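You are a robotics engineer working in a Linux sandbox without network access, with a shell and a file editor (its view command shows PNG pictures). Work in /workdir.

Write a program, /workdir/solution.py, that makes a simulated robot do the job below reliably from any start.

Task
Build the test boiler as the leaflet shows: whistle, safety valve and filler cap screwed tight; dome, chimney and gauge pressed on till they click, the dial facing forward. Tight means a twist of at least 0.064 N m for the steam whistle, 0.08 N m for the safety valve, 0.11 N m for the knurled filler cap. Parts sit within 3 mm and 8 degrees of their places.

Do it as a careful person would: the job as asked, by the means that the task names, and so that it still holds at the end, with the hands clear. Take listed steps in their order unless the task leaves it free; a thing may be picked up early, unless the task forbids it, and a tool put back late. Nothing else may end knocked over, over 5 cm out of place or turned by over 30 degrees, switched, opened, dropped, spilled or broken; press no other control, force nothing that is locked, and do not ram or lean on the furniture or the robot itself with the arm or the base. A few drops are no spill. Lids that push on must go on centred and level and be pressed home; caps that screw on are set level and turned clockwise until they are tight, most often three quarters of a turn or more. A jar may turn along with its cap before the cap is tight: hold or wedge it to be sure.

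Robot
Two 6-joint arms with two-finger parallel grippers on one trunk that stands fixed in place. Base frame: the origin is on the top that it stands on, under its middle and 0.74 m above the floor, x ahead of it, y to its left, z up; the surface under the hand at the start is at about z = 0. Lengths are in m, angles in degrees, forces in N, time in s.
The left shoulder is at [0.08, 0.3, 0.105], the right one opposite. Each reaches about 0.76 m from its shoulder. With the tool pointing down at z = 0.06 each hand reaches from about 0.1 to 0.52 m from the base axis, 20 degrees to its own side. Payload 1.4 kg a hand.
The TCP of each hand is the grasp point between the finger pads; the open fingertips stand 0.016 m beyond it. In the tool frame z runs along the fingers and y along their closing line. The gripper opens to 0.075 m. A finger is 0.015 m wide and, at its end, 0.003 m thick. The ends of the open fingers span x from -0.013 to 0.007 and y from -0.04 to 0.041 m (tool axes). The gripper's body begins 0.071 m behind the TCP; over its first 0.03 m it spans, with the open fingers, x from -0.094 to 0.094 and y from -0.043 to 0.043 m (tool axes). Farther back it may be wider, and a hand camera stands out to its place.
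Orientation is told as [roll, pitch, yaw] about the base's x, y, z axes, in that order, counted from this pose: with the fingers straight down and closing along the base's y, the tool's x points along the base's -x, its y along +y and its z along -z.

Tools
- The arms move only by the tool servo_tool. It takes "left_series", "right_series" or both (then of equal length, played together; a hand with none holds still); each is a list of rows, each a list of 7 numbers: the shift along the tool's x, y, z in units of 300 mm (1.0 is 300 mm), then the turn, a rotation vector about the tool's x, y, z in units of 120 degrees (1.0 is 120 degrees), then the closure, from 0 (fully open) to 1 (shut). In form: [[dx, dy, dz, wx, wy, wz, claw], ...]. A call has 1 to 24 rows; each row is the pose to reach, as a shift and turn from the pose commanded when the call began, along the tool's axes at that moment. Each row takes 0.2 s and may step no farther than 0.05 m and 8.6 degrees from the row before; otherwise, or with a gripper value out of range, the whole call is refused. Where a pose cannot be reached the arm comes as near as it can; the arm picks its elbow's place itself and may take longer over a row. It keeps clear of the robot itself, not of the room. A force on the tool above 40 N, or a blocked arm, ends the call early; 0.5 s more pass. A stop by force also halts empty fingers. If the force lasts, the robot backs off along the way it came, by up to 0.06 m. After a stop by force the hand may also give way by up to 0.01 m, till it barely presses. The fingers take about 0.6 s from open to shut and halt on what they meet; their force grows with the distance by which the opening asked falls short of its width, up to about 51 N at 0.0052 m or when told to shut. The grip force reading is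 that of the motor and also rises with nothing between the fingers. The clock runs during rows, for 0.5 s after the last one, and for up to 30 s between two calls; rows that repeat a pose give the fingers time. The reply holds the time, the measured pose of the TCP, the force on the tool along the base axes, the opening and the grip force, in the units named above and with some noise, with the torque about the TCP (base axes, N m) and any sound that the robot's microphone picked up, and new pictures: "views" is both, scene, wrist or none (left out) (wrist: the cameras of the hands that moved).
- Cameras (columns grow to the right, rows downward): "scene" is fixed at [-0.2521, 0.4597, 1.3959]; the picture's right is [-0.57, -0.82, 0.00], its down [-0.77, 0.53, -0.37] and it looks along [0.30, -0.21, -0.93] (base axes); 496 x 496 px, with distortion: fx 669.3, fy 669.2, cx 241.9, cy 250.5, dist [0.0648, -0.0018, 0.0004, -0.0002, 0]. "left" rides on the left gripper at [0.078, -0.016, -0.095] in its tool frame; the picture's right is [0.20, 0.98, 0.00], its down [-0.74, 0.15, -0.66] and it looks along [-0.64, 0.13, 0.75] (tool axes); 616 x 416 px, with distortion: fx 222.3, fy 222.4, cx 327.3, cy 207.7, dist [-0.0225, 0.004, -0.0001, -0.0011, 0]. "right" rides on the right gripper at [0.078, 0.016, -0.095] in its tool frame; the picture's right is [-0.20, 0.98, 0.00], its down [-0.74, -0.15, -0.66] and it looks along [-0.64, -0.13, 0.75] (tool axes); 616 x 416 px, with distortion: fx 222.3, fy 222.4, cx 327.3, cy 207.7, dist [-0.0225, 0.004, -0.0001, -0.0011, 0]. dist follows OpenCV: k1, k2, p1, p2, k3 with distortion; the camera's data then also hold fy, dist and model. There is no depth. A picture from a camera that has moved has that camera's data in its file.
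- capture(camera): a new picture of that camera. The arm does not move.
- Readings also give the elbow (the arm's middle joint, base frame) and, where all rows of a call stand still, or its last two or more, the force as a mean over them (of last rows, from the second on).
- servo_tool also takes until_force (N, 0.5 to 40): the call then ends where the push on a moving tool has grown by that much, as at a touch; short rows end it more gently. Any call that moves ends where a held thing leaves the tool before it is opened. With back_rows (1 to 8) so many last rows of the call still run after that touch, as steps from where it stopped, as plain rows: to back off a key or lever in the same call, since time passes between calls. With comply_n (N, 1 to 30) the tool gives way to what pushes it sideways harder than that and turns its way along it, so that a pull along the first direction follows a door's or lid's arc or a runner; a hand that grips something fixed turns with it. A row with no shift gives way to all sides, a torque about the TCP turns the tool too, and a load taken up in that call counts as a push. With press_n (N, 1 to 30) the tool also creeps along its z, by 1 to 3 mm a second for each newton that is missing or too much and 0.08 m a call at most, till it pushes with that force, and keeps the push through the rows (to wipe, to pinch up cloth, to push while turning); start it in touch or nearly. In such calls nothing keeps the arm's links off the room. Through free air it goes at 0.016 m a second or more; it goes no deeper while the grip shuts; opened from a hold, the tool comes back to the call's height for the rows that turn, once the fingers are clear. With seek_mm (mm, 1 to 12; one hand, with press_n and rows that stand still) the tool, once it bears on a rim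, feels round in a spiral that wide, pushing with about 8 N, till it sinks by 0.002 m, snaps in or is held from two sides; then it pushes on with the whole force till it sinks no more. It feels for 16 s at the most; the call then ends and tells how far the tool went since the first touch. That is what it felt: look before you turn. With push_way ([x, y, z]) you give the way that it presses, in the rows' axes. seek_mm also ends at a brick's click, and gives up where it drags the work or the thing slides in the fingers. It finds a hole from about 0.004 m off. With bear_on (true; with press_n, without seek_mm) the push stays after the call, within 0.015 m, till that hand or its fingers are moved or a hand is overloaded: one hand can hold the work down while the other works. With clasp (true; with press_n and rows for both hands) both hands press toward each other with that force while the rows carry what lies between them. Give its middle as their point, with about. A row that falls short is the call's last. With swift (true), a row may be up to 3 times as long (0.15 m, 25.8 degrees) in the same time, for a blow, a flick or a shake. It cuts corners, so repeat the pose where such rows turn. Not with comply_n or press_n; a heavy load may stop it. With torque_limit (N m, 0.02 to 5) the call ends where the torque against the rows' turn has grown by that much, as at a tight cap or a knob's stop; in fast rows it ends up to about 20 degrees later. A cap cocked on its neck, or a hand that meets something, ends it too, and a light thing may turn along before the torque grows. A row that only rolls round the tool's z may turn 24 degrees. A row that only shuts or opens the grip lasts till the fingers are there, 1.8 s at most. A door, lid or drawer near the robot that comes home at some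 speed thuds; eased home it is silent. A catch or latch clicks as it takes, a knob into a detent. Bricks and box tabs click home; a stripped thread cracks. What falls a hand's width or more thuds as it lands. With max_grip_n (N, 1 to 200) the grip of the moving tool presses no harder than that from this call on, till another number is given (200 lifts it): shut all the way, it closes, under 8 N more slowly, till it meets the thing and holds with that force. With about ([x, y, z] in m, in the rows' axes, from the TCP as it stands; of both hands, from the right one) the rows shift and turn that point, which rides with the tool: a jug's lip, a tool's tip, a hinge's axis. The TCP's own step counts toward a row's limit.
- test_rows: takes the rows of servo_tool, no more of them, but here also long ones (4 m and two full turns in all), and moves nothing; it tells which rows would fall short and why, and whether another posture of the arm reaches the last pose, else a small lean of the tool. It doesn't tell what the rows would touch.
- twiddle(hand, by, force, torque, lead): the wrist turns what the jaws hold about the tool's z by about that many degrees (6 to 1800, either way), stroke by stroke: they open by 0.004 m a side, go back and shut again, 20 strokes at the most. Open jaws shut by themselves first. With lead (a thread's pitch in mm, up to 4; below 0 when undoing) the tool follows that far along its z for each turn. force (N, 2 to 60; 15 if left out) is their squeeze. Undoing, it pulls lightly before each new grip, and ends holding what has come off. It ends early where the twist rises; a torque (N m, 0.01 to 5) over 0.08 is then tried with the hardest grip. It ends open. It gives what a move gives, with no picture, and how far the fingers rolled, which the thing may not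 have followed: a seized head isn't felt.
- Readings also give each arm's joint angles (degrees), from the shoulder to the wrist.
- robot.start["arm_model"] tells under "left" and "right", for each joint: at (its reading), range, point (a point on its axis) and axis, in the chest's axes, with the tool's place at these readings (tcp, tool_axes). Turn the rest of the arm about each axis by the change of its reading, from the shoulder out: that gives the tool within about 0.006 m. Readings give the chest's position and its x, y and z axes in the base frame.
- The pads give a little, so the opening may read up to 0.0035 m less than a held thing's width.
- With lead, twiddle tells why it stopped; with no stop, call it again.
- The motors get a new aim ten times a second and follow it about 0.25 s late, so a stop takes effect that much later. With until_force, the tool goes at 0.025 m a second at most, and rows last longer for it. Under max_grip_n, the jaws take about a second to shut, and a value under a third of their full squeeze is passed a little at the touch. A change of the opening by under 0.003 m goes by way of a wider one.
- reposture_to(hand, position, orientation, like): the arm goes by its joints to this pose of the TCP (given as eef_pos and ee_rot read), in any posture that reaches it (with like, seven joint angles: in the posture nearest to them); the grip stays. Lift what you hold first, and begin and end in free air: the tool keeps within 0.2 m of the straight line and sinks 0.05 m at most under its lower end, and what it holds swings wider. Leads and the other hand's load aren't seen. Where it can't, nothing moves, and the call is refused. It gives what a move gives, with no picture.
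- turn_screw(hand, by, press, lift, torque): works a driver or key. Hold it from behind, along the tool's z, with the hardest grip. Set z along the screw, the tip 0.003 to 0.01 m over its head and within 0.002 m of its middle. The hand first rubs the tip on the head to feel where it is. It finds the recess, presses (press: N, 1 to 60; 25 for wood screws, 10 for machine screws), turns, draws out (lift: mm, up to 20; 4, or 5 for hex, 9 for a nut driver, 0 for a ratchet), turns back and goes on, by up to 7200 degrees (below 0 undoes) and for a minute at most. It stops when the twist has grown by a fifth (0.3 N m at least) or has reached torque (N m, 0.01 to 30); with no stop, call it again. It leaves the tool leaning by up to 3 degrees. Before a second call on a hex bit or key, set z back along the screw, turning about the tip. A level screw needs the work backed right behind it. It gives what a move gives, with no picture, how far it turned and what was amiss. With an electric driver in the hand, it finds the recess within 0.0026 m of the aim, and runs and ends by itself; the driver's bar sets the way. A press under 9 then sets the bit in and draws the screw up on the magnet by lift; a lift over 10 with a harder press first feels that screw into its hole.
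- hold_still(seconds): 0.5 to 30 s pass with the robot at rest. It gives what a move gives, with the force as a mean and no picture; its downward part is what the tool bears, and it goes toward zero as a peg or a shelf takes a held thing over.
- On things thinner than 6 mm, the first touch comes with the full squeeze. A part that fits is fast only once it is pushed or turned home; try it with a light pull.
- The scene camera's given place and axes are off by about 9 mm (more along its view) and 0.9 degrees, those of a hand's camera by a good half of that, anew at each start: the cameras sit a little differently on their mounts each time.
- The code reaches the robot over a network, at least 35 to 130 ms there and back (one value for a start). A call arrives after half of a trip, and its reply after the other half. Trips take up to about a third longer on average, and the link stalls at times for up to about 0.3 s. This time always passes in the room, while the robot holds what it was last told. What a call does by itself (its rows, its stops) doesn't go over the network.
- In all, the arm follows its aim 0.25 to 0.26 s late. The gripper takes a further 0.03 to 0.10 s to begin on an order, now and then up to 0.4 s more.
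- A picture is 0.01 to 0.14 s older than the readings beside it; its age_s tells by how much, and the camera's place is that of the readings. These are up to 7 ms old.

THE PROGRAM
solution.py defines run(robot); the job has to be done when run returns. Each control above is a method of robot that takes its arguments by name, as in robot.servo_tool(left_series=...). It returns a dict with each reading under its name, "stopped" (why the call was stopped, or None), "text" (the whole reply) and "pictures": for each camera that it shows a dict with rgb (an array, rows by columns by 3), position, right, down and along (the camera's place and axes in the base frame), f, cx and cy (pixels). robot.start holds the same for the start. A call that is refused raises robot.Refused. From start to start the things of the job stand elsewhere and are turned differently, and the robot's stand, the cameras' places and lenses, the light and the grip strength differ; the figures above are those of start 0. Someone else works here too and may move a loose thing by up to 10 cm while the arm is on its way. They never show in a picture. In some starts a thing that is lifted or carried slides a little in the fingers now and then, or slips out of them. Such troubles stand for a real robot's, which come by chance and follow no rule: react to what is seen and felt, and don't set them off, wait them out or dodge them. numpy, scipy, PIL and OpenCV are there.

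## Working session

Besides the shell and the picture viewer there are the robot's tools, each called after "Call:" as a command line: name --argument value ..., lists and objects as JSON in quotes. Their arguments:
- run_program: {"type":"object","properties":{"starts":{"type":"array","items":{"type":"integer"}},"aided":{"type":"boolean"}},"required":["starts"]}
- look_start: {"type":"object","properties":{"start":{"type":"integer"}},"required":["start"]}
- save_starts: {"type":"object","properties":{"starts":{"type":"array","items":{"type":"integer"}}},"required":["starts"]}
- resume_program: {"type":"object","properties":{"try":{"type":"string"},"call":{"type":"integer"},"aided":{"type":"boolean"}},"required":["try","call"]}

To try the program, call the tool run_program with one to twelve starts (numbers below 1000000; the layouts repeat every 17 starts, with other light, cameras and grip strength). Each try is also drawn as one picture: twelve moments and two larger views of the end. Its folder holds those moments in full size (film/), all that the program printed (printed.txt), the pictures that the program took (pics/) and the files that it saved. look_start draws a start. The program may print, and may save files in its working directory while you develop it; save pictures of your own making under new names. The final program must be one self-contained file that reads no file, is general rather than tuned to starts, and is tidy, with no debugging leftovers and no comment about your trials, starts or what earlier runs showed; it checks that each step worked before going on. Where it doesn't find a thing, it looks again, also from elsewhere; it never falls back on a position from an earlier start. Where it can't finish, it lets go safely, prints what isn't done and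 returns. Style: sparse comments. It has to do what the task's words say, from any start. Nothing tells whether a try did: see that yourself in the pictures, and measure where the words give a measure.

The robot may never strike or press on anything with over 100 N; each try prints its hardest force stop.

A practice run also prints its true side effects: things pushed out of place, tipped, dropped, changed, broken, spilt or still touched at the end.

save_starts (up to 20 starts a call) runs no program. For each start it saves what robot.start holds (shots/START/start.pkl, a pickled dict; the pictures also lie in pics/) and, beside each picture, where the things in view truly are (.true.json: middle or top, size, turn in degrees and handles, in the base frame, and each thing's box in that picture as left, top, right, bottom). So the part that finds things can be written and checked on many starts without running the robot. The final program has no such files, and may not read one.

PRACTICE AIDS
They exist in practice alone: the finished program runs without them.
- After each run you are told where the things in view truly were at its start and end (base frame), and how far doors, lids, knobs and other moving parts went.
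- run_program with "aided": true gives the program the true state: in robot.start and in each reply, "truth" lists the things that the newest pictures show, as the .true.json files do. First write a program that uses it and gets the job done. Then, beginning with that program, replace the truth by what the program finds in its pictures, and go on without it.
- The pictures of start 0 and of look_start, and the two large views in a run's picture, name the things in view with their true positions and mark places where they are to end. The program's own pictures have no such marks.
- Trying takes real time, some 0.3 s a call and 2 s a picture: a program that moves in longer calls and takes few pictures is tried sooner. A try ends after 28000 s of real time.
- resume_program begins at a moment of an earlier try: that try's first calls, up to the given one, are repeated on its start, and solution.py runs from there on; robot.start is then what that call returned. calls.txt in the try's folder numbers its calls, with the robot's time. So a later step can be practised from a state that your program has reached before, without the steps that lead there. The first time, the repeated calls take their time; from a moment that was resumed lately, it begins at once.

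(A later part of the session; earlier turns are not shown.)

```bash
cd /workdir; ls; wc -l src/*; cat build.sh
```

```text
build.sh
dev
pics
runs
shots
solution.py
src
start0
tools_tab.py
v
  252 src/a_shapes.py
  261 src/b_vision.py
  256 src/c_world.py
  359 src/d_arm.py
  105 src/e_space.py
  140 src/f_parts.py
  428 src/h_step.py
  232 src/i_job.py
 2033 total
#!/bin/bash
# usage: build.sh [dev tail files...]; without arguments: the final program (no #DBG lines)
cd /workdir
if [ $# -eq 0 ]; then cat src/[a-z]_*.py | grep -v '#DBG' > solution.py; else cat src/[a-z]_*.py "$@" > solution.py; fi
python3 -m py_compile solution.py; rm -rf __pycache__
```

```bash
cd /workdir; cat src/a_*.py
```

```text
"""Builds the test boiler: burner, barrel, three screwed and three pressed fittings.

Known shapes are fitted to the edges in the hand cameras' pictures. One Kalman filter holds the places of all
things together with the errors of the arms, and the joints' friction is fed forward for fine moves.
"""
import copy
import heapq
import re
from contextlib import contextmanager, suppress
from functools import lru_cache

import cv2
import numpy as np
from scipy.spatial.transform import Rotation

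MM = 1e-3
DEG = np.pi / 180
ANY = np.inf
EYE = np.eye(4)
DOWN = np.diag([-1., 1., -1., 1.])


class Hopeless(Exception):
    """The job cannot be finished."""


class Trouble(Exception):
    """A step has gone wrong and may be tried again."""


class Stopped(Trouble):
    pass


class Slipped(Trouble):
    pass


# ---------------------------------------------------------------- poses

def pose(R, p=(0, 0, 0)):
    T = np.eye(4)
    T[:3, :3], T[:3, 3] = R, p
    return T


def twist(v):
    return pose(cv2.Rodrigues(np.array(v[3:], float))[0], v[:3])


def untwist(T):
    return np.r_[T[:3, 3], Rotation.from_matrix(T[:3, :3]).as_rotvec()]


def shift(x=0., y=0., z=0.):
    return pose(np.eye(3), (x, y, z))


def turn(x=0., y=0., z=0.):
    return twist([0, 0, 0, x, y, z])


def inv(T):
    return pose(T[:3, :3].T, -T[:3, :3].T @ T[:3, 3])


def apply(T, X):
    return np.asarray(X) @ T[:3, :3].T + T[:3, 3]


def between(A, B):
    return untwist(inv(A) @ B)


def adjoint(T):
    R = T[:3, :3]
    return np.block([[R, np.cross(T[:3, 3], R.T).T], [np.zeros((3, 3)), R]])


def heading(T):
    return np.arctan2(-T[0, 1], T[1, 1])


def wrap(angle, period=2 * np.pi):
    return (angle + period / 2) % period - period / 2


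def norm(v):
    return np.linalg.norm(v, axis=-1)


def unit(v):
    return v / np.maximum(norm(v), 1e-12)[..., None]


def spread(shifts, turns):
    """Six standard deviations from millimetres and degrees."""
    return np.r_[np.broadcast_to(shifts, 3) * MM, np.broadcast_to(turns, 3) * DEG]


# ---------------------------------------------------------------- shapes, in millimetres

def box(stuff, xs, ys, zs):
    ring = np.array([[xs[i], ys[j]] for i, j in ((0, 0), (1, 0), (1, 1), (0, 1))], float)
    return (stuff, *(np.c_[ring, [z] * 4] for z in zs))


def cone(stuff, radii, ends, at=(0, 0), axis=2, sides=24):
    a = np.arange(sides) * 2 * np.pi / sides
    ring = np.c_[np.cos(a), np.sin(a)] * (1 + 3.3 / sides ** 2 if sides > 6 else 1)
    rings = (np.c_[ring * r + at, [h] * sides] for r, h in zip(np.broadcast_to(radii, 2), ends))
    return (stuff, *(np.roll(r, axis + 1, 1) for r in rings))


def nut(flats, height):
    return cone('brass', flats / np.sqrt(3), (0, height), sides=6)


class Shape:
    """A union of convex prisms, with points sampled along their edges."""

    def __init__(self, solids, counts=None):
        parts, self.counts = [], []
        for k, (_, a, b) in enumerate(solids):
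            n, a, b = len(a), a * MM, b * MM
            a1, b1, i = np.roll(a, -1, 0), np.roll(b, -1, 0), np.arange(n)
            normals = unit(np.vstack([np.cross(b1 - a, b - a1), np.cross(a, a1).sum(0), np.cross(b, b1).sum(0)]))
            on = np.vstack([(a + a1 + b + b1) / 4, a.mean(0), b.mean(0)])
            normals *= np.sign(((on - on[-2:].mean(0)) * normals).sum(1))[:, None]
            start, run = np.vstack([a, b, a]), np.vstack([a1 - a, b1 - b, b - a])
            count = counts[k] if counts else np.maximum(1, np.round(norm(run) / MM)).astype(int)
            self.counts.append(count)
            e = np.repeat(np.arange(3 * n), count)
            step = run[e] / count[e, None]
            place = np.arange(len(e)) - (np.cumsum(count) - count)[e] + .5
            faces = np.c_[np.r_[i, i, i], np.r_[[n] * n, [n + 1] * n, (i - 1) % n]]
            parts.append((normals, (normals * on).sum(1), start[e] + step * place[:, None], step, normals[faces[e]]))
        self.normals, self.offsets, self.points, self.steps, self.flanks = map(np.concatenate, zip(*parts))
        self.pieces, sizes = [p[2] for p in parts], [len(p[0]) for p in parts]
        self.first = np.cumsum(sizes) - sizes
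        self.stuff = np.repeat([STUFFS.index(s[0]) for s in solids], sizes)
        self.sharp = (self.flanks[:, 0] * self.flanks[:, 1]).sum(1) < .85
        self.bounds = np.array([self.points.min(0) - MM, self.points.max(0) + MM])

    def cast(self, eye, rays):
        """Depth and face at which each ray enters the shape; depth 9 for a miss."""
        depth, face = np.full(len(rays), 9.), np.zeros(len(rays), int)
        slabs = (self.bounds - eye)[:, None] / (rays + 1e-12)
        near = slabs.min(0).max(1) < slabs.max(0).min(1)
        if near.any():
            slope = (rays[near] @ self.normals.T + 1e-12).astype(np.float32)
            t = (self.offsets - self.normals @ eye).astype(np.float32) / slope
            entries = np.where(slope < 0, t, np.float32(-9))
            enter = np.maximum.reduceat(entries, self.first, 1)
            leave = np.minimum.reduceat(np.where(slope > 0, t, np.float32(9)), self.first, 1)
            enter[(enter > leave) | (enter < 0)] = 9
            depth[near] = least = enter.min(1)
            face[near] = (entries == least[:, None]).argmax(1)
        return depth, face

    def distance(self, points):
        """Lower bound of the distance of each point from the shape."""
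        return np.maximum.reduceat(points @ self.normals.T - self.offsets, self.first, 1).min(1)


# Brightness, redness and yellowness of each material.
LOOKS = dict(black=(.75, 0, 0), wood=(1.15, .45, .1), table=(1.65, .17, .22), tray=(1.75, .02, .05),
             copper=(1.3, .55, .3), brass=(1.45, .2, .55), steel=(1.5, .02, .03), red=(1.2, 1., .05),
             white=(1.9, .02, .04), finger=(.9, .03, .03))
STUFFS = list(LOOKS)
COLOURS = np.array(list(LOOKS.values()))

WORKS_X, POST_AT, PLATE_Z, CRADLE_Z = -10., (119., -30.15), 12., 36.
AXIS_Z, BUSH_Z, COLLAR_Z = 36., 67., 52.
# Place along the barrel, radius and length of the stud, and radius of its bush.
STUDS = dict(chimney=(-86, 8., 9, 13.9), whistle=(-44, 2.8, 8, 8.85), dome=(0, 10.5, 9, 14.55), valve=(44, 3.75, 8, 8.85),
             cap=(86, 4.75, 8, 8.85))


def coarse(stuff, a, b):
    """The same solid with eight sides at most, grown to hold it."""
    if len(a) < 16:
        return stuff, a, b
    return (stuff, *(ring.mean(0) + 1.07 * (ring[::len(ring) // 8] - ring.mean(0)) for ring in (a, b)))


def skin(solids, pitch):
    """Points spread over the sides of the solids, in metres."""
    points = []
    for _, a, b in solids:
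        for t in np.linspace(0, 1, int(norm(b - a).max() / pitch) + 2):
            ring = a + t * (b - a)
            for p, q in zip(ring, np.roll(ring, -1, 0)):
                points += list(np.linspace(p, q, int(norm(q - p) / pitch) + 1, endpoint=False))
    return np.array(points) * MM


def firebox_solids():
    solids = [box('wood', (-135, 135), (-51.7, 51.7), (0, PLATE_Z))]
    for s in (-1, 1):
        for xs, ys, zs in (((52.6, 89.4), (-26, 26), (PLATE_Z, CRADLE_Z)), ((86.5, 89.4), (-26, 26), (CRADLE_Z, 42.5)),
                           ((52.6, 89.4), (23, 26), (CRADLE_Z, 42.5)), ((52.6, 89.4), (-26, -23), (CRADLE_Z, 42.5)),
                           ((-52.6, 52.6), (16, 26), (PLATE_Z, 16.3)), ((27.7, 30.8), (-16, 16), (PLATE_Z, 16.3))):
            solids.append(box('black', WORKS_X + s * np.array(xs), s * np.array(ys), zs))
    return solids + [cone('brass', 8.8, (PLATE_Z, 15.6), POST_AT), cone('copper', 3, (15.6, 48), POST_AT, sides=16),
                     cone('brass', 7.8, (48, 51.8), POST_AT), cone('brass', 3.45, (51.8, 58.3), POST_AT),
                     cone('brass', (3.45, 2.4), (58.3, 60), POST_AT)]


def barrel_solids():
    shell = [('copper', 27.85, (-62.1, 102)), ('copper', (27.85, 25), (102, 105)), ('black', 27.6, (-104, -66.1))]
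    shell += [('brass', 28.2, (x - 2, x + 2)) for x in (-64.1, -22, 22, 66)]
    solids = [cone(*ring, at=(0, AXIS_Z), axis=0, sides=40) for ring in shell]
    solids.append(box('black', (-85.2, 85.2), (-21.3, 21.3), (0, 17)))
    for name, (x, radius, length, bush) in STUDS.items():
        stud, bevel = ('copper', 1.5) if radius > 6 else ('brass', .7)
        top = BUSH_Z + length
        solids += [cone('black' if name == 'chimney' else 'brass', bush, (57, BUSH_Z), (x, 0)),
                   cone(stud, radius, (BUSH_Z, top - 2.6), (x, 0)), cone(stud, (radius, radius - bevel), (top - 2.6, top), (x, 0))]
    return solids


def finger_solids(gap):
    sections = ((16, 5.4, -5.7, 0, 3), (-10.9, 6.2, -28.5, .6, 7), (-53.9, 6.3, -67.3, 3.5, 24.5))
    solids = []
    for s in (-1, 1):
        rings = [box('', (back, front), (s * (gap / 2 + inner), s * (gap / 2 + outer)), (z,))[1]
                 for z, front, back, inner, outer in sections]
        solids += [('finger', a, b) for a, b in zip(rings, rings[1:])]
    return solids


SOLIDS = dict(
    leaflet=[('white', *(np.array([[x, -96, 0], [x, 96, 0], [x, 38, 265]], float) for x in (-210, 210)))],
    firebox=firebox_solids(),
    barrel=barrel_solids(),
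    burner=[box('brass', (-27, 27), (-15, 15), (0, 15.3)), box('white', (-25.5, 25.5), (-13.3, 13.3), (15.3, 16)),
            *(cone('black', .7, (16, 16.02), (5 * i, 5 * j - 7.5), sides=8) for i in range(-4, 5) for j in range(4))],
    whistle=[nut(13.8, 10), cone('brass', 2.9, (10, 14.4), sides=12), cone('steel', 6, (14.4, 35.3)),
             cone('steel', (6, 2.95), (35.3, 38.6))],
    valve=[nut(15.7, 9.5), cone('brass', 6.9, (9.5, 15.4)), cone('black', 4.5, (15.4, 27), sides=12),
           cone('red', 6.9, (27, 31.3))],
    cap=[nut(18.4, 9.3), cone('brass', 10.65, (9.3, 18.5))],
    dome=[cone('brass', 14.75, (0, 15.7)), cone('brass', (14.75, 14.3), (15.7, 18.9)), cone('brass', (14.3, 6.95), (18.9, 27.8))],
    chimney=[cone('black', 13.95, (0, .5)), cone('black', (13.95, 10.75), (.5, 2.7)), cone('black', 10.75, (2.7, 63.4)),
             cone('copper', (11, 14), (63.4, 71.8)), cone('black', 8, (71.8, 71.82))],
    gauge=[nut(15.7, 10.3), cone('brass', 2.7, (10.3, 15), sides=12), cone('brass', 15.6, (-5.8, 5.7), (29.1, 0), axis=1),
           cone('white', 15, (-6, -5.8), (29.1, 0), axis=1)])
SHAPES = {name: Shape(solids) for name, solids in SOLIDS.items()}
HULLS = {name: Shape([coarse(*s) for s in solids if norm(s[2] - s[1]).max() > .5]) for name, solids in SOLIDS.items()}
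```

```bash
cd /workdir; cat src/b_*.py
```

```text
# ---------------------------------------------------------------- pictures

class Picture:
    def __init__(self, shot, last_row=9999):
        self.rgb = shot['rgb']
        self.size = np.array(self.rgb.shape[1::-1])
        self.focal = np.array([shot['f'], shot.get('fy', shot['f'])])
        self.centre = np.array([shot['cx'], shot['cy']])
        self.lens = np.array(shot.get('dist', np.zeros(5)), float)
        axes = np.array([shot['right'], shot['down'], shot['along']]).T
        self.given = pose(Rotation.from_matrix(axes).as_matrix(), shot['position'])
        r, g, b = np.moveaxis(self.rgb.astype(np.float32) / 255, 2, 0)
        self.look = np.dstack([2 * np.sqrt(.3 * r + .59 * g + .11 * b + .02),
                               2 * (r - g) / (r + g + .15), 1.2 * (g - b) / (g + b + .15)])
        self.hidden, self.slopes = np.zeros(self.rgb.shape[:2], bool), {}
        self.hidden[last_row:] = True

    def project(self, X):
        x, y = np.moveaxis(np.clip(X[..., :2] / np.maximum(X[..., 2:], 1e-3), -2.5, 2.5), -1, 0)
        k1, k2, p1, p2, k3 = self.lens
        r2 = x * x + y * y
        g = 1 + r2 * (k1 + r2 * (k2 + r2 * k3))
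        return np.stack([x * g + 2 * p1 * x * y + p2 * (r2 + 2 * x * x),
                         y * g + 2 * p2 * x * y + p1 * (r2 + 2 * y * y)], -1) * self.focal + self.centre

    def rays(self, pixels):
        u = cv2.undistortPoints((np.reshape(pixels, (-1, 1, 2)) - self.centre) / self.focal, np.eye(3), self.lens)
        return unit(np.c_[u[:, 0], np.ones(len(u))])

    def shows(self, pixels):
        u = np.clip(pixels.round().astype(int), 0, self.size - 1)
        return ((u > 2) & (u < self.size - 3)).all(-1) & ~self.hidden[u[..., 1], u[..., 0]]

    def sample(self, pixels):
        return cv2.remap(self.look, pixels.astype(np.float32), None, cv2.INTER_LINEAR, borderMode=cv2.BORDER_REPLICATE)

    def gradients(self, blur):
        """Blurred unit gradients of the three channels, and their direction regardless of sign."""
        if blur not in self.slopes:
            smooth = cv2.GaussianBlur(self.look, (0, 0), .8)
            gx, gy = (cv2.Sobel(smooth, cv2.CV_32F, dx, 1 - dx) / 8 for dx in (1, 0))
            size = np.sqrt((gx ** 2 + gy ** 2).sum(2, keepdims=True) + .04 ** 2)
            gx, gy = gx / size, gy / size
            g = np.dstack([gx, gy, (gx ** 2 - gy ** 2).sum(2), 2 * (gx * gy).sum(2)])
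            g[self.hidden] = 0
            g = cv2.GaussianBlur(g, (0, 0), blur) * np.float32(np.hypot(1, blur / 1.5))
            g[[0, -1]] = g[:, [0, -1]] = 0
            self.slopes[blur] = g
        return self.slopes[blur]

    def slopes_at(self, pixels, blur):
        u = np.clip(pixels + .5, 0, self.size - 1).astype(int)
        return self.gradients(blur)[u[..., 1], u[..., 0]]

    def without(self, items):
        """A copy in which these shapes, at their poses in the camera's frame, are blanked out."""
        rest, mask = copy.copy(self), np.zeros(self.hidden.shape, np.uint8)
        for shape, T in items:
            for X in (apply(T, points) for points in shape.pieces):
                if (X[:, 2] > .015).any():
                    cv2.fillConvexPoly(mask, cv2.convexHull(self.project(X[X[:, 2] > .015]).astype(np.int32)), 1)
        rest.hidden, rest.slopes = self.hidden | (cv2.dilate(mask, np.ones((7, 7))) > 0), {}
        return rest


def wanted_slopes(across, change):
    """What Picture.gradients holds at edges with these directions and changes of colour."""
    x, y = across[..., :1], across[..., 1:]
    return np.concatenate([.6 * change * x, .6 * change * y, .4 * (x * x - y * y), .8 * x * y], -1, dtype=np.float32)


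class Outline:
    """The edges that a shape at T (in the camera's frame) shows, with other shapes around it."""

    def __init__(self, picture, shape, T, others=(), ground='table'):
        self.picture, self.T = picture, T
        facing = ((inv(T)[:3, 3] - shape.points)[:, None] * shape.flanks).sum(2) > 0
        i = np.flatnonzero((facing[:, 0] ^ facing[:, 1]) | (facing[:, 0] & shape.sharp))
        X = apply(T, shape.points[i])
        pixels = picture.project(X)
        along = picture.project(apply(T, shape.points[i] + shape.steps[i])) - pixels
        keep = (X[:, 2] > .015) & picture.shows(pixels) & (i * .618034 % 1 < norm(along) / 1.5)
        i, X, pixels, across = i[keep], X[keep], pixels[keep], unit(along[keep, ::-1] * [1, -1])
        n = len(i)
        depth, stuff, normal = np.full(3 * n, 9.), np.full(3 * n, STUFFS.index(ground)), np.zeros((3 * n, 3))
        if n:
            rays = np.vstack([unit(X), picture.rays(pixels - .6 * across), picture.rays(pixels + .6 * across)])
            for other, at in [(shape, T), *others]:
                d, face = other.cast(inv(at)[:3, 3], rays @ at[:3, :3])
                near = d < depth
                depth[near], stuff[near] = d[near], other.stuff[face[near]]
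                normal[near] = other.normals[face[near]] @ at[:3, :3].T
        depth, stuff, normal = depth.reshape(3, n), stuff.reshape(3, n), normal.reshape(3, n, 3)
        keep = (stuff[1] != stuff[2]) | ((normal[1] * normal[2]).sum(1) < .85) | (abs(depth[1] - depth[2]) > .008)
        keep &= depth[0] > norm(X) - .4 * MM
        self.index, self.pixels, self.across = i[keep], pixels[keep], across[keep]
        self.points = shape.points[self.index]
        change = COLOURS[stuff[2, keep]] - COLOURS[stuff[1, keep]]
        self.change, self.contrast = unit(change), np.clip(norm(change) / .5, .2, 1)

    def __len__(self):
        return len(self.index)

    def flow(self):
        """Pixel motion of each edge point for the six motions of the shape."""
        moved = [self.picture.project(apply(self.T @ twist(e * 1e-5), self.points)) for e in np.eye(6)]
        return (np.stack(moved, 2) - self.pixels[..., None]) / 1e-5

    def peaks(self, reach):
        """Offsets and weights of the picture's strongest edges across each edge point."""
        s = np.arange(-reach - .5, reach + .51, .5)
        line = self.pixels[:, None] + s[:, None] * self.across[:, None]
        aside = self.across[:, None, ::-1] * [.8, -.8]
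        look = sum(self.picture.sample(line + k * aside) for k in (-1, 0, 1)) / 3
        slope = look[:, 2:] - look[:, :-2]
        size = norm(slope)
        agrees = np.clip(.35 + (slope * self.change[:, None]).sum(2) / (size + 1e-6), .03, 1)
        agrees = np.where(self.change.any(1)[:, None], agrees, .7)
        a, b, c = size[:, :-2], size[:, 1:-1], size[:, 2:]
        weight = ((b >= a) & (b > c)) * agrees[:, 1:-1] * b ** 2 / (b ** 2 + .09 ** 2)
        offset = s[2:-2] + .5 * np.clip((a - c) / (2 * (a - 2 * b + c) - 1e-9), -.5, .5)
        best = np.argsort(-weight, 1)[:, :6]
        return np.take_along_axis(offset, best, 1), np.take_along_axis(weight, best, 1)

    def rate(self, pixels, pick, blur):
        """How well the picked edge points match the picture when moved to each row of pixels."""
        wanted = wanted_slopes(self.across[pick], self.change[pick])
        return self.picture.slopes_at(pixels, blur).reshape(len(pixels), -1) @ wanted.ravel() / len(pick)

    def some(self, count):
        return np.unique(np.linspace(0, len(self) - 1, count).astype(int))


def pull(offsets, weights, moved, width):
    near = weights * np.exp(-.5 * ((offsets - moved[:, None]) / width) ** 2)
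    total = near.sum(1)
    return (near * offsets).sum(1) / (total + 1e-9), np.minimum(total, 1)


class Fit:
    """Moves a shape from `start` onto the picture's edges, under a prior around `expected`."""

    def __init__(self, draw, start, expected, cov, widths):
        self.T, self.score, self.count, self.merit, self.surprise = start, 0., 0, -9., 0.
        prior = np.linalg.inv(cov)
        for width in widths:
            edges = draw(self.T)
            if len(edges) < 12:
                self.score = 0.
                return
            offsets, weights = edges.peaks(int(2 * width + 2))
            J = np.einsum('nij,ni->nj', edges.flow(), edges.across)
            away, x = between(expected, self.T), np.zeros(6)
            for k in range(6):
                target, hit = pull(offsets, weights, J @ x, width * (1 - .06 * k))
                trust = hit / (hit + .15) * .15 / min(width, 1.5) ** 2
                self.info = J.T @ (J * trust[:, None])
                x = np.linalg.solve(self.info + prior, J.T @ (trust * target) - prior @ away)
            self.T, self.score, self.count = self.T @ twist(x), np.average(hit, weights=edges.contrast), len(edges)
        self.surprise = np.sqrt((away + x) @ prior @ (away + x))
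        self.merit = self.score - .004 * self.surprise ** 2


def track(draw, expected, cov):
    """Searches the likely poses along the directions that show most, then refines the best of them."""
    edges = draw(expected)
    if len(edges) < 12:
        return Fit(draw, expected, expected, cov, [1])
    pick, root = edges.some(120), np.linalg.cholesky(cov)
    flow = edges.flow()[pick] @ root
    power, ways = np.linalg.eigh(np.einsum('nij,nik->jk', flow, flow) / len(pick))
    reach = 3 * np.sqrt(np.maximum(power, 0))
    if reach[-1] < 2.5:
        return Fit(draw, expected, expected, cov, (1.2, .8))
    pitch = 1.5
    while np.prod(2 * np.round(reach / pitch) + 1) > 20000:
        pitch *= 1.2
    axes = [np.linspace(-3, 3, 2 * n + 1) if n else [0.] for n in np.round(reach / pitch).astype(int)]
    z = np.stack(np.meshgrid(*axes, indexing='ij'), -1).reshape(-1, 6) @ ways.T
    z = z[norm(z) < 4.2]
    blur, moves = max(1., round(pitch * .6)), flow.reshape(-1, 6).T
    rates = np.concatenate([edges.rate(edges.pixels[pick] + (part @ moves).reshape(len(part), -1, 2), pick, blur)
                            for part in np.array_split(z, len(z) // 2000 + 1)]) - .003 * norm(z) ** 2
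    widths = [w for w in (5, 3.2, 2) if w < 1.2 * pitch] + [1.4, 1., .8]
    fits, top = [], rates.max()
    while len(fits) < 3 and rates.max() >= top - .2 * abs(top):
        best = z[rates.argmax()]
        fits.append(Fit(draw, expected @ twist(root @ best), expected, cov, widths))
        rates[norm((z - best) @ ways * reach / 3) < 2 * pitch] = -9
    return max(fits, key=lambda fit: fit.merit)




# ---------------------------------------------------------------- searching whole pictures

PLAIN = Picture(dict(rgb=np.zeros((700, 700, 3)), f=222, cx=350, cy=350, position=(0, 0, 0),
                     right=(1, 0, 0), down=(0, 1, 0), along=(0, 0, 1)))
ASPECT = 18 * DEG
FLOORS = dict(table=0., tray=4 * MM)


@lru_cache(None)
def aspect(shape, ground, azimuth, slant):
    """Points, directions and changes of colour along the edges that a shape shows from one side."""
    distance = .2 + .3 * norm(np.ptp(shape.bounds, axis=0))
    eye = shift(*shape.bounds.mean(0)) @ turn(z=azimuth * ASPECT) @ turn(y=slant * ASPECT) @ shift(z=distance) @ DOWN
    edges = Outline(PLAIN, shape, inv(eye), ground=ground)
    weight = np.cumsum(edges.contrast)
    pick = np.searchsorted(weight, (np.arange(120) + .5) * weight[-1] / 120)
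    return edges.points[pick] - shape.bounds.mean(0), shape.steps[edges.index[pick]], edges.change[pick]


def rate_places(picture, camera, thing, places, blur, skip):
    """How well the picture shows the thing standing at each place: x, y and z of its middle, and its yaw."""
    rates, back, away = np.zeros(len(places)), inv(camera), camera[:3, 3] - places[:, :3]
    azimuths = np.round((np.arctan2(away[:, 1], away[:, 0]) - places[:, 3]) % (2 * np.pi) / ASPECT).astype(int)
    keys = 100 * azimuths + np.round(np.arccos(unit(away)[:, 2]) / ASPECT).astype(int)
    for key in np.unique(keys):
        points, steps, change = (a[::skip] for a in aspect(thing.shape, thing.ground, key // 100, key % 100))
        for i in np.array_split(np.flatnonzero(keys == key), (keys == key).sum() // 2000 + 1):
            R = (back[:3, :3] @ Rotation.from_rotvec(places[i, 3:] * [0, 0, 1]).as_matrix()).transpose(0, 2, 1)
            X, run = points @ R + apply(back, places[i, :3])[:, None], steps @ R
            across = unit((run[..., :2] * X[..., 2:] - X[..., :2] * run[..., 2:])[..., ::-1] * [1e6, -1e6])
            rates[i] = np.einsum('nkc,nkc->n', picture.slopes_at(picture.project(X), blur), wanted_slopes(across, change))
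    return rates * skip / 120


def places_shown(picture, camera, thing):
    """Places for an upright thing all over the picture, a few pixels apart, and the blur that bridges them."""
    size = np.ptp(thing.shape.bounds, axis=0)
    pitch = int(min(2.3 + norm(size) / .035, 11))
    pixels = np.mgrid[:picture.size[0]:pitch, :picture.size[1]:pitch].reshape(2, -1).T
    rays = picture.rays(pixels) @ camera[:3, :3].T
    ranges = (FLOORS[thing.ground] + size[2] / 2 - camera[2, 3]) / np.minimum(rays[:, 2], -.01)
    busy = cv2.blur(norm(picture.gradients(1)[..., :6]), (6 * pitch, 6 * pitch))[pixels[:, 1], pixels[:, 0]]
    keep = (ranges < .42 + .6 * norm(size)) & (busy > .1)
    middles, facing = (camera[:3, 3] + rays * ranges[:, None])[keep], np.arctan2(rays[keep, 1], rays[keep, 0])
    turns = np.linspace(0, thing.period, int(thing.period * size[0] / (4 * MM * pitch)) + 1, endpoint=False)
    return np.c_[np.repeat(middles, len(turns), 0), (facing[:, None] + turns).ravel()], round(pitch * .6)


def scan(shots, thing, places, blur):
    """The best few of the places, as rates and poses, going by all of these pictures and their cameras."""
    for skip, keep in ((4, 1500), (1, 100)):
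        rates = sum(rate_places(picture, camera, thing, places, blur, skip) for picture, camera in shots)
        best = np.argsort(-rates)[:keep]
        places, rates = places[best], rates[best]
    found = []
    for place, rate in zip(places, rates):
        T = shift(*place[:3]) @ turn(z=place[3]) @ shift(*-thing.shape.bounds.mean(0))
        if len(found) < 3 and not any(alike(thing, T, other) for _, other in found):
            found.append((rate, T))
    return found


def alike(thing, A, B):
    """Whether two poses of a thing differ little, except perhaps by half a turn."""
    near = norm((A - B)[:2, 3]) < 10 * MM + .1 * np.ptp(thing.shape.bounds[:, 0])
    return near and (not thing.period or abs(wrap(heading(A) - heading(B), np.pi)) < .5)
```

```bash
cd /workdir; cat src/c_*.py
```

```text
# ---------------------------------------------------------------- what is known

# After how many degrees a thing looks the same again; the others are round.
PERIODS = dict(leaflet=360, firebox=360, barrel=360, burner=180, gauge=360)
# The share of a thing's edges that a picture may match by chance.
CHANCE = dict(firebox=.33, gauge=.33)


def doubts(doubt, frame=EYE):
    """Covariance of a thing's pose from deviations along the axes of a frame that rides on it."""
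    G = adjoint(frame) * doubt
    return G @ G.T


class Swell:
    """How much too large a thing's model is, which makes the thing seem farther off."""

    def __init__(self, world):
        self.value, self.slot = 0., world.enter(self, [.007])

    def nudge(self, error):
        self.value += error[0]


class Thing:
    """A rigid thing whose pose is held relative to a parent: an arm, another thing, or the room."""

    def __init__(self, world, name, T, doubt, parent=None, ground='table'):
        self.world, self.name, self.shape, self.hull = world, name, SHAPES.get(name), HULLS.get(name)
        self.local, self.parent, self.ground = T, parent, ground
        self.slot, self.swell = world.enter(self, doubt), Swell(world)
        self.jolt, self.steady, self.lost, self.period = None, False, False, PERIODS.get(name, 0) * DEG

    @property
    def pose(self):
        return self.parent.pose @ self.local if self.parent else self.local

    def jacobian(self):
        A = adjoint(inv(self.local)) @ self.parent.jacobian() if self.parent else np.zeros((6, len(self.world.cov)))
        A[:, self.slot] += np.eye(6)
        return A

    def nudge(self, error):
        self.local = self.local @ twist(error)

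    def spin(self, yaw):
        """Turns the thing's own frame about its z, with its doubts."""
        F = np.eye(len(self.world.cov))
        F[self.slot, self.slot] = adjoint(turn(z=-yaw))
        self.local, self.world.cov = self.local @ turn(z=yaw), F @ self.world.cov @ F.T

    def loosen(self, doubt, frame=EYE):
        self.world.cov[self.slot, self.slot] += doubts(doubt, frame)

    def loosen_depth(self, camera):
        """Doubts how far the thing is from the camera, but not how it looks there."""
        g = np.zeros(len(self.world.cov))
        g[self.slot][:3] = self.shape.bounds.mean(0) - (inv(self.pose) @ camera.pose)[:3, 3]
        g[self.swell.slot] = -1
        self.world.cov += np.outer(g, g) * .03 ** 2

    def forget(self, T, doubt, parent=None):
        self.local, self.parent = T, parent
        self.world.cov[self.slot] = self.world.cov[:, self.slot] = 0
        self.loosen(doubt)

    def attach(self, parent):
        self.local, A = self.world.relation(parent, self)
        F = np.eye(len(self.world.cov))
        F[self.slot] = A
        self.world.cov, self.parent = F @ self.world.cov @ F.T, parent


class World:
    def __init__(self):
        self.cov, self.members, self.things = np.zeros((0, 0)), [], {}

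    def enter(self, member, doubt):
        n = len(self.cov)
        self.cov = np.pad(self.cov, (0, len(doubt)))
        self.cov[n:, n:] = np.diag(np.square(doubt))
        self.members.append(member)
        return slice(n, len(self.cov))

    @staticmethod
    def relation(frame, thing):
        """Pose of a thing in another's frame (None: the room), and how it depends on the filter's errors."""
        if frame is None:
            return thing.pose, thing.jacobian()
        T = inv(frame.pose) @ thing.pose
        return T, thing.jacobian() - adjoint(inv(T)) @ frame.jacobian()

    def sighting(self, camera, thing):
        """Like relation, for the pose at which the thing's model would look as the thing does."""
        T, A = self.relation(camera, thing)
        ray = thing.shape.bounds.mean(0) - inv(T)[:3, 3]
        A[:3, thing.swell.slot] += ray[:, None]
        return T @ shift(*ray * thing.swell.value), A

    def snapshot(self):
        return self.cov.copy(), [(member, dict(vars(member))) for member in self.members]

    def restore(self, snapshot):
        self.cov = snapshot[0].copy()
        for member, values in snapshot[1]:
            vars(member).update(values)

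    def nudge(self, error):
        for member in self.members:
            member.nudge(error[member.slot])

    def measure(self, A, residual, noise):
        gain = self.cov @ A.T @ np.linalg.inv(A @ self.cov @ A.T + np.diag(np.square(noise)))
        self.nudge(gain @ residual)
        self.shrink(gain @ A @ self.cov)

    def shrink(self, amount):
        self.cov = self.cov - (amount + amount.T) / 2

    def assume(self, frame, thing, T, noise, point=EYE):
        """Takes in that a point of the thing lies at T in the frame; infinite noise leaves that freedom alone."""
        now, A = self.relation(frame, thing)
        known = np.isfinite(noise)
        self.measure((adjoint(inv(point)) @ A)[known], between(now @ point, T)[known], noise[known])

    def match(self, view, thing, jolt=None):
        """Fits a thing in a view; with a jolt, as if it had that much more doubt."""
        (T, A), others = self.sighting(view.camera, thing), view.scenery(thing)
        middle = shift(*thing.shape.bounds.mean(0))
        ray = unit(inv(T @ middle)[:3, 3]) * .5 * MM * (1 + .04 / norm(np.ptp(thing.shape.bounds, axis=0)))
        floor = adjoint(middle) @ np.c_[np.diag(spread(.12, .08)), np.r_[ray, 0, 0, 0]]
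        cov = A @ self.cov @ A.T + floor @ floor.T + (0 if jolt is None else jolt)
        fit = track(lambda at: Outline(view.picture, thing.shape, at, others, thing.ground), T, cov)
        chance = CHANCE.get(thing.name, .21)
        fit.cov, fit.jolt, fit.good = cov, jolt, fit.score > chance + (-.04 if jolt is None else .03) and fit.surprise < 6
        fit.shown = min(fit.count / (50 + 1500 * np.ptp(thing.shape.bounds[:, 0])), 1) * (fit.count > 20)
        fit.evidence = (fit.merit - chance) * fit.shown
        return fit

    def accept(self, camera, thing, fit):
        if fit.jolt is not None:
            self.cov[thing.slot, thing.slot] += fit.jolt
        T, A = self.sighting(camera, thing)
        link = self.cov @ A.T
        gain = link @ np.linalg.inv(fit.cov)
        goal = T @ twist(A @ gain @ between(T, fit.T))
        self.nudge(gain @ between(T, fit.T))
        self.nudge(gain @ between(self.sighting(camera, thing)[0], goal))
        self.shrink(link @ fit.info @ np.linalg.inv(np.eye(6) + fit.cov @ fit.info) @ link.T)

    def spot(self, view, thing):
        """Takes in where a view shows a thing: near its known place, or else after the jolt that it may have had."""
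        fit = self.match(view, thing)
        fit.jolted = False
        if thing.jolt is not None:
            wide = self.match(view, thing, thing.jolt)
            fit.gain = wide.merit - fit.merit  #DBG
            if wide.good and (wide.merit > fit.merit + .09 or not fit.good):
                wide.gain = fit.gain  #DBG
                fit, wide.jolted = wide, True
        if fit.good and (fit.jolted or not thing.steady):
            self.accept(view.camera, thing, fit)
        return fit

    def follow_up(self, thing, lead, seen, views, rise):
        """Takes the thing to be where one view suggests, and sums up how well all views bear that out."""
        evidence = 0.
        for view in [lead] + [view for view in views if view is not lead]:
            with view.recalled():
                if view is lead:
                    thing.forget(view.camera.pose @ seen, spread((200, 200, rise), (.1, .1, 90 if thing.period else 3)))
                    self.assume(view.camera, thing, seen, spread((4, 4, ANY), (ANY, ANY, 6)))
                fit = self.match(view, thing)
                evidence += fit.evidence
                TRACE.append('%d/%d' % (100 * fit.merit, fit.count) if fit.count else '-')  #DBG
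                if fit.good and fit.evidence > 0:
                    self.accept(view.camera, thing, fit)
                elif view is lead:
                    return -1.
        return evidence

    def leads(self, thing, views, allowed):
        """Where the views suggest that a thing stands: rate, view, and pose in its camera's frame and in the room."""
        shots, leads = [], []
        for view in views:
            with view.recalled():
                shots.append((view.picture.without(view.scenery(thing)), view.camera.pose))
        if thing.name == 'leaflet':
            places = np.mgrid[.3:.7:.012, -.6:.6:.02, .133:.134, -130 * DEG:-50 * DEG:3.5 * DEG].reshape(4, -1).T
            for rate, T in scan(shots, thing, places, 7):
                place = np.array([[*apply(T, thing.shape.bounds.mean(0)), heading(T)]])
                k = np.argmax([rate_places(*shot, thing, place, 7, 1) for shot in shots])
                leads.append((rate, views[k], inv(shots[k][1]) @ T, T))
            return leads
        for view, (picture, camera) in zip(views, shots):
            places, blur = places_shown(picture, camera, thing)
            leads += [(rate, view, inv(camera) @ T, T) for rate, T in scan([(picture, camera)], thing, places[allowed(places)], blur)]
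        return sorted(leads, key=lambda lead: -lead[0])

    def find(self, thing, views, allowed, rise=.3, least=.12):
        """Searches the views for a thing that stands upright at an allowed place; its floor is sure to `rise` mm."""
        before, best, tried = self.snapshot(), None, []
        thing.forget(shift(9), np.zeros(6))
        leads = self.leads(thing, views, allowed)
        for rate, view, seen, T in leads:
            if len(tried) >= 4 or best and rate < .7 * leads[0][0]:
                break
            if any(alike(thing, T, other) for other in tried):
                continue
            tried.append(T)
            for yaw in (0, np.pi) if thing.period > np.pi and thing.name != 'leaflet' else (0,):
                TRACE.clear()  #DBG
                self.restore(before)
                evidence = self.follow_up(thing, view, seen @ turn(z=yaw), views, rise)
                dbg(None, 'lead', thing.name, '%.2f' % rate, vec(untwist(thing.pose))[[0, 1, 5]].round(), 'ev %.2f' % evidence, *TRACE)  #DBG
                if evidence > least:
                    best, least = self.snapshot(), evidence
        self.restore(best or before)
        if best:
            self.things[thing.name], thing.lost = thing, False
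        return bool(best)

    def recheck(self, view, thing):
        """Takes in a view of a loose thing, searching all around if it matches poorly. Tells whether it has been moved."""
        fit, place = self.match(view, thing), thing.pose
        if fit.shown > .6 and fit.merit < .5:
            if self.find(thing, [view], around(place, .14), 2, max(fit.evidence, 0) + .13):
                return True
        if fit.good and fit.evidence > .05:
            self.accept(view.camera, thing, fit)
        return False


def around(T, radius):
    return lambda places: (norm(places[:, :2] - T[:2, 3]) < radius) & (places[:, 0] > .03)


class View:
    """A picture, with its camera and with the arm as it stood then."""

    def __init__(self, camera, picture, extras=()):
        self.camera, self.picture, self.extras, self.arm = camera, picture, list(extras), camera.parent
        self.joints = self.arm and (self.arm.q, self.arm.slack)

    def scenery(self, but):
        """All other shapes, with their poses in the camera's frame."""
        back = inv(self.camera.pose)
        return [(t.shape, back @ t.pose) for t in self.camera.world.things.values() if t is not but] + self.extras

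    @contextmanager
    def recalled(self):
        now = self.arm and self.arm.imagine(*self.joints)
        yield
        if self.arm:
            self.arm.imagine(*now)
```

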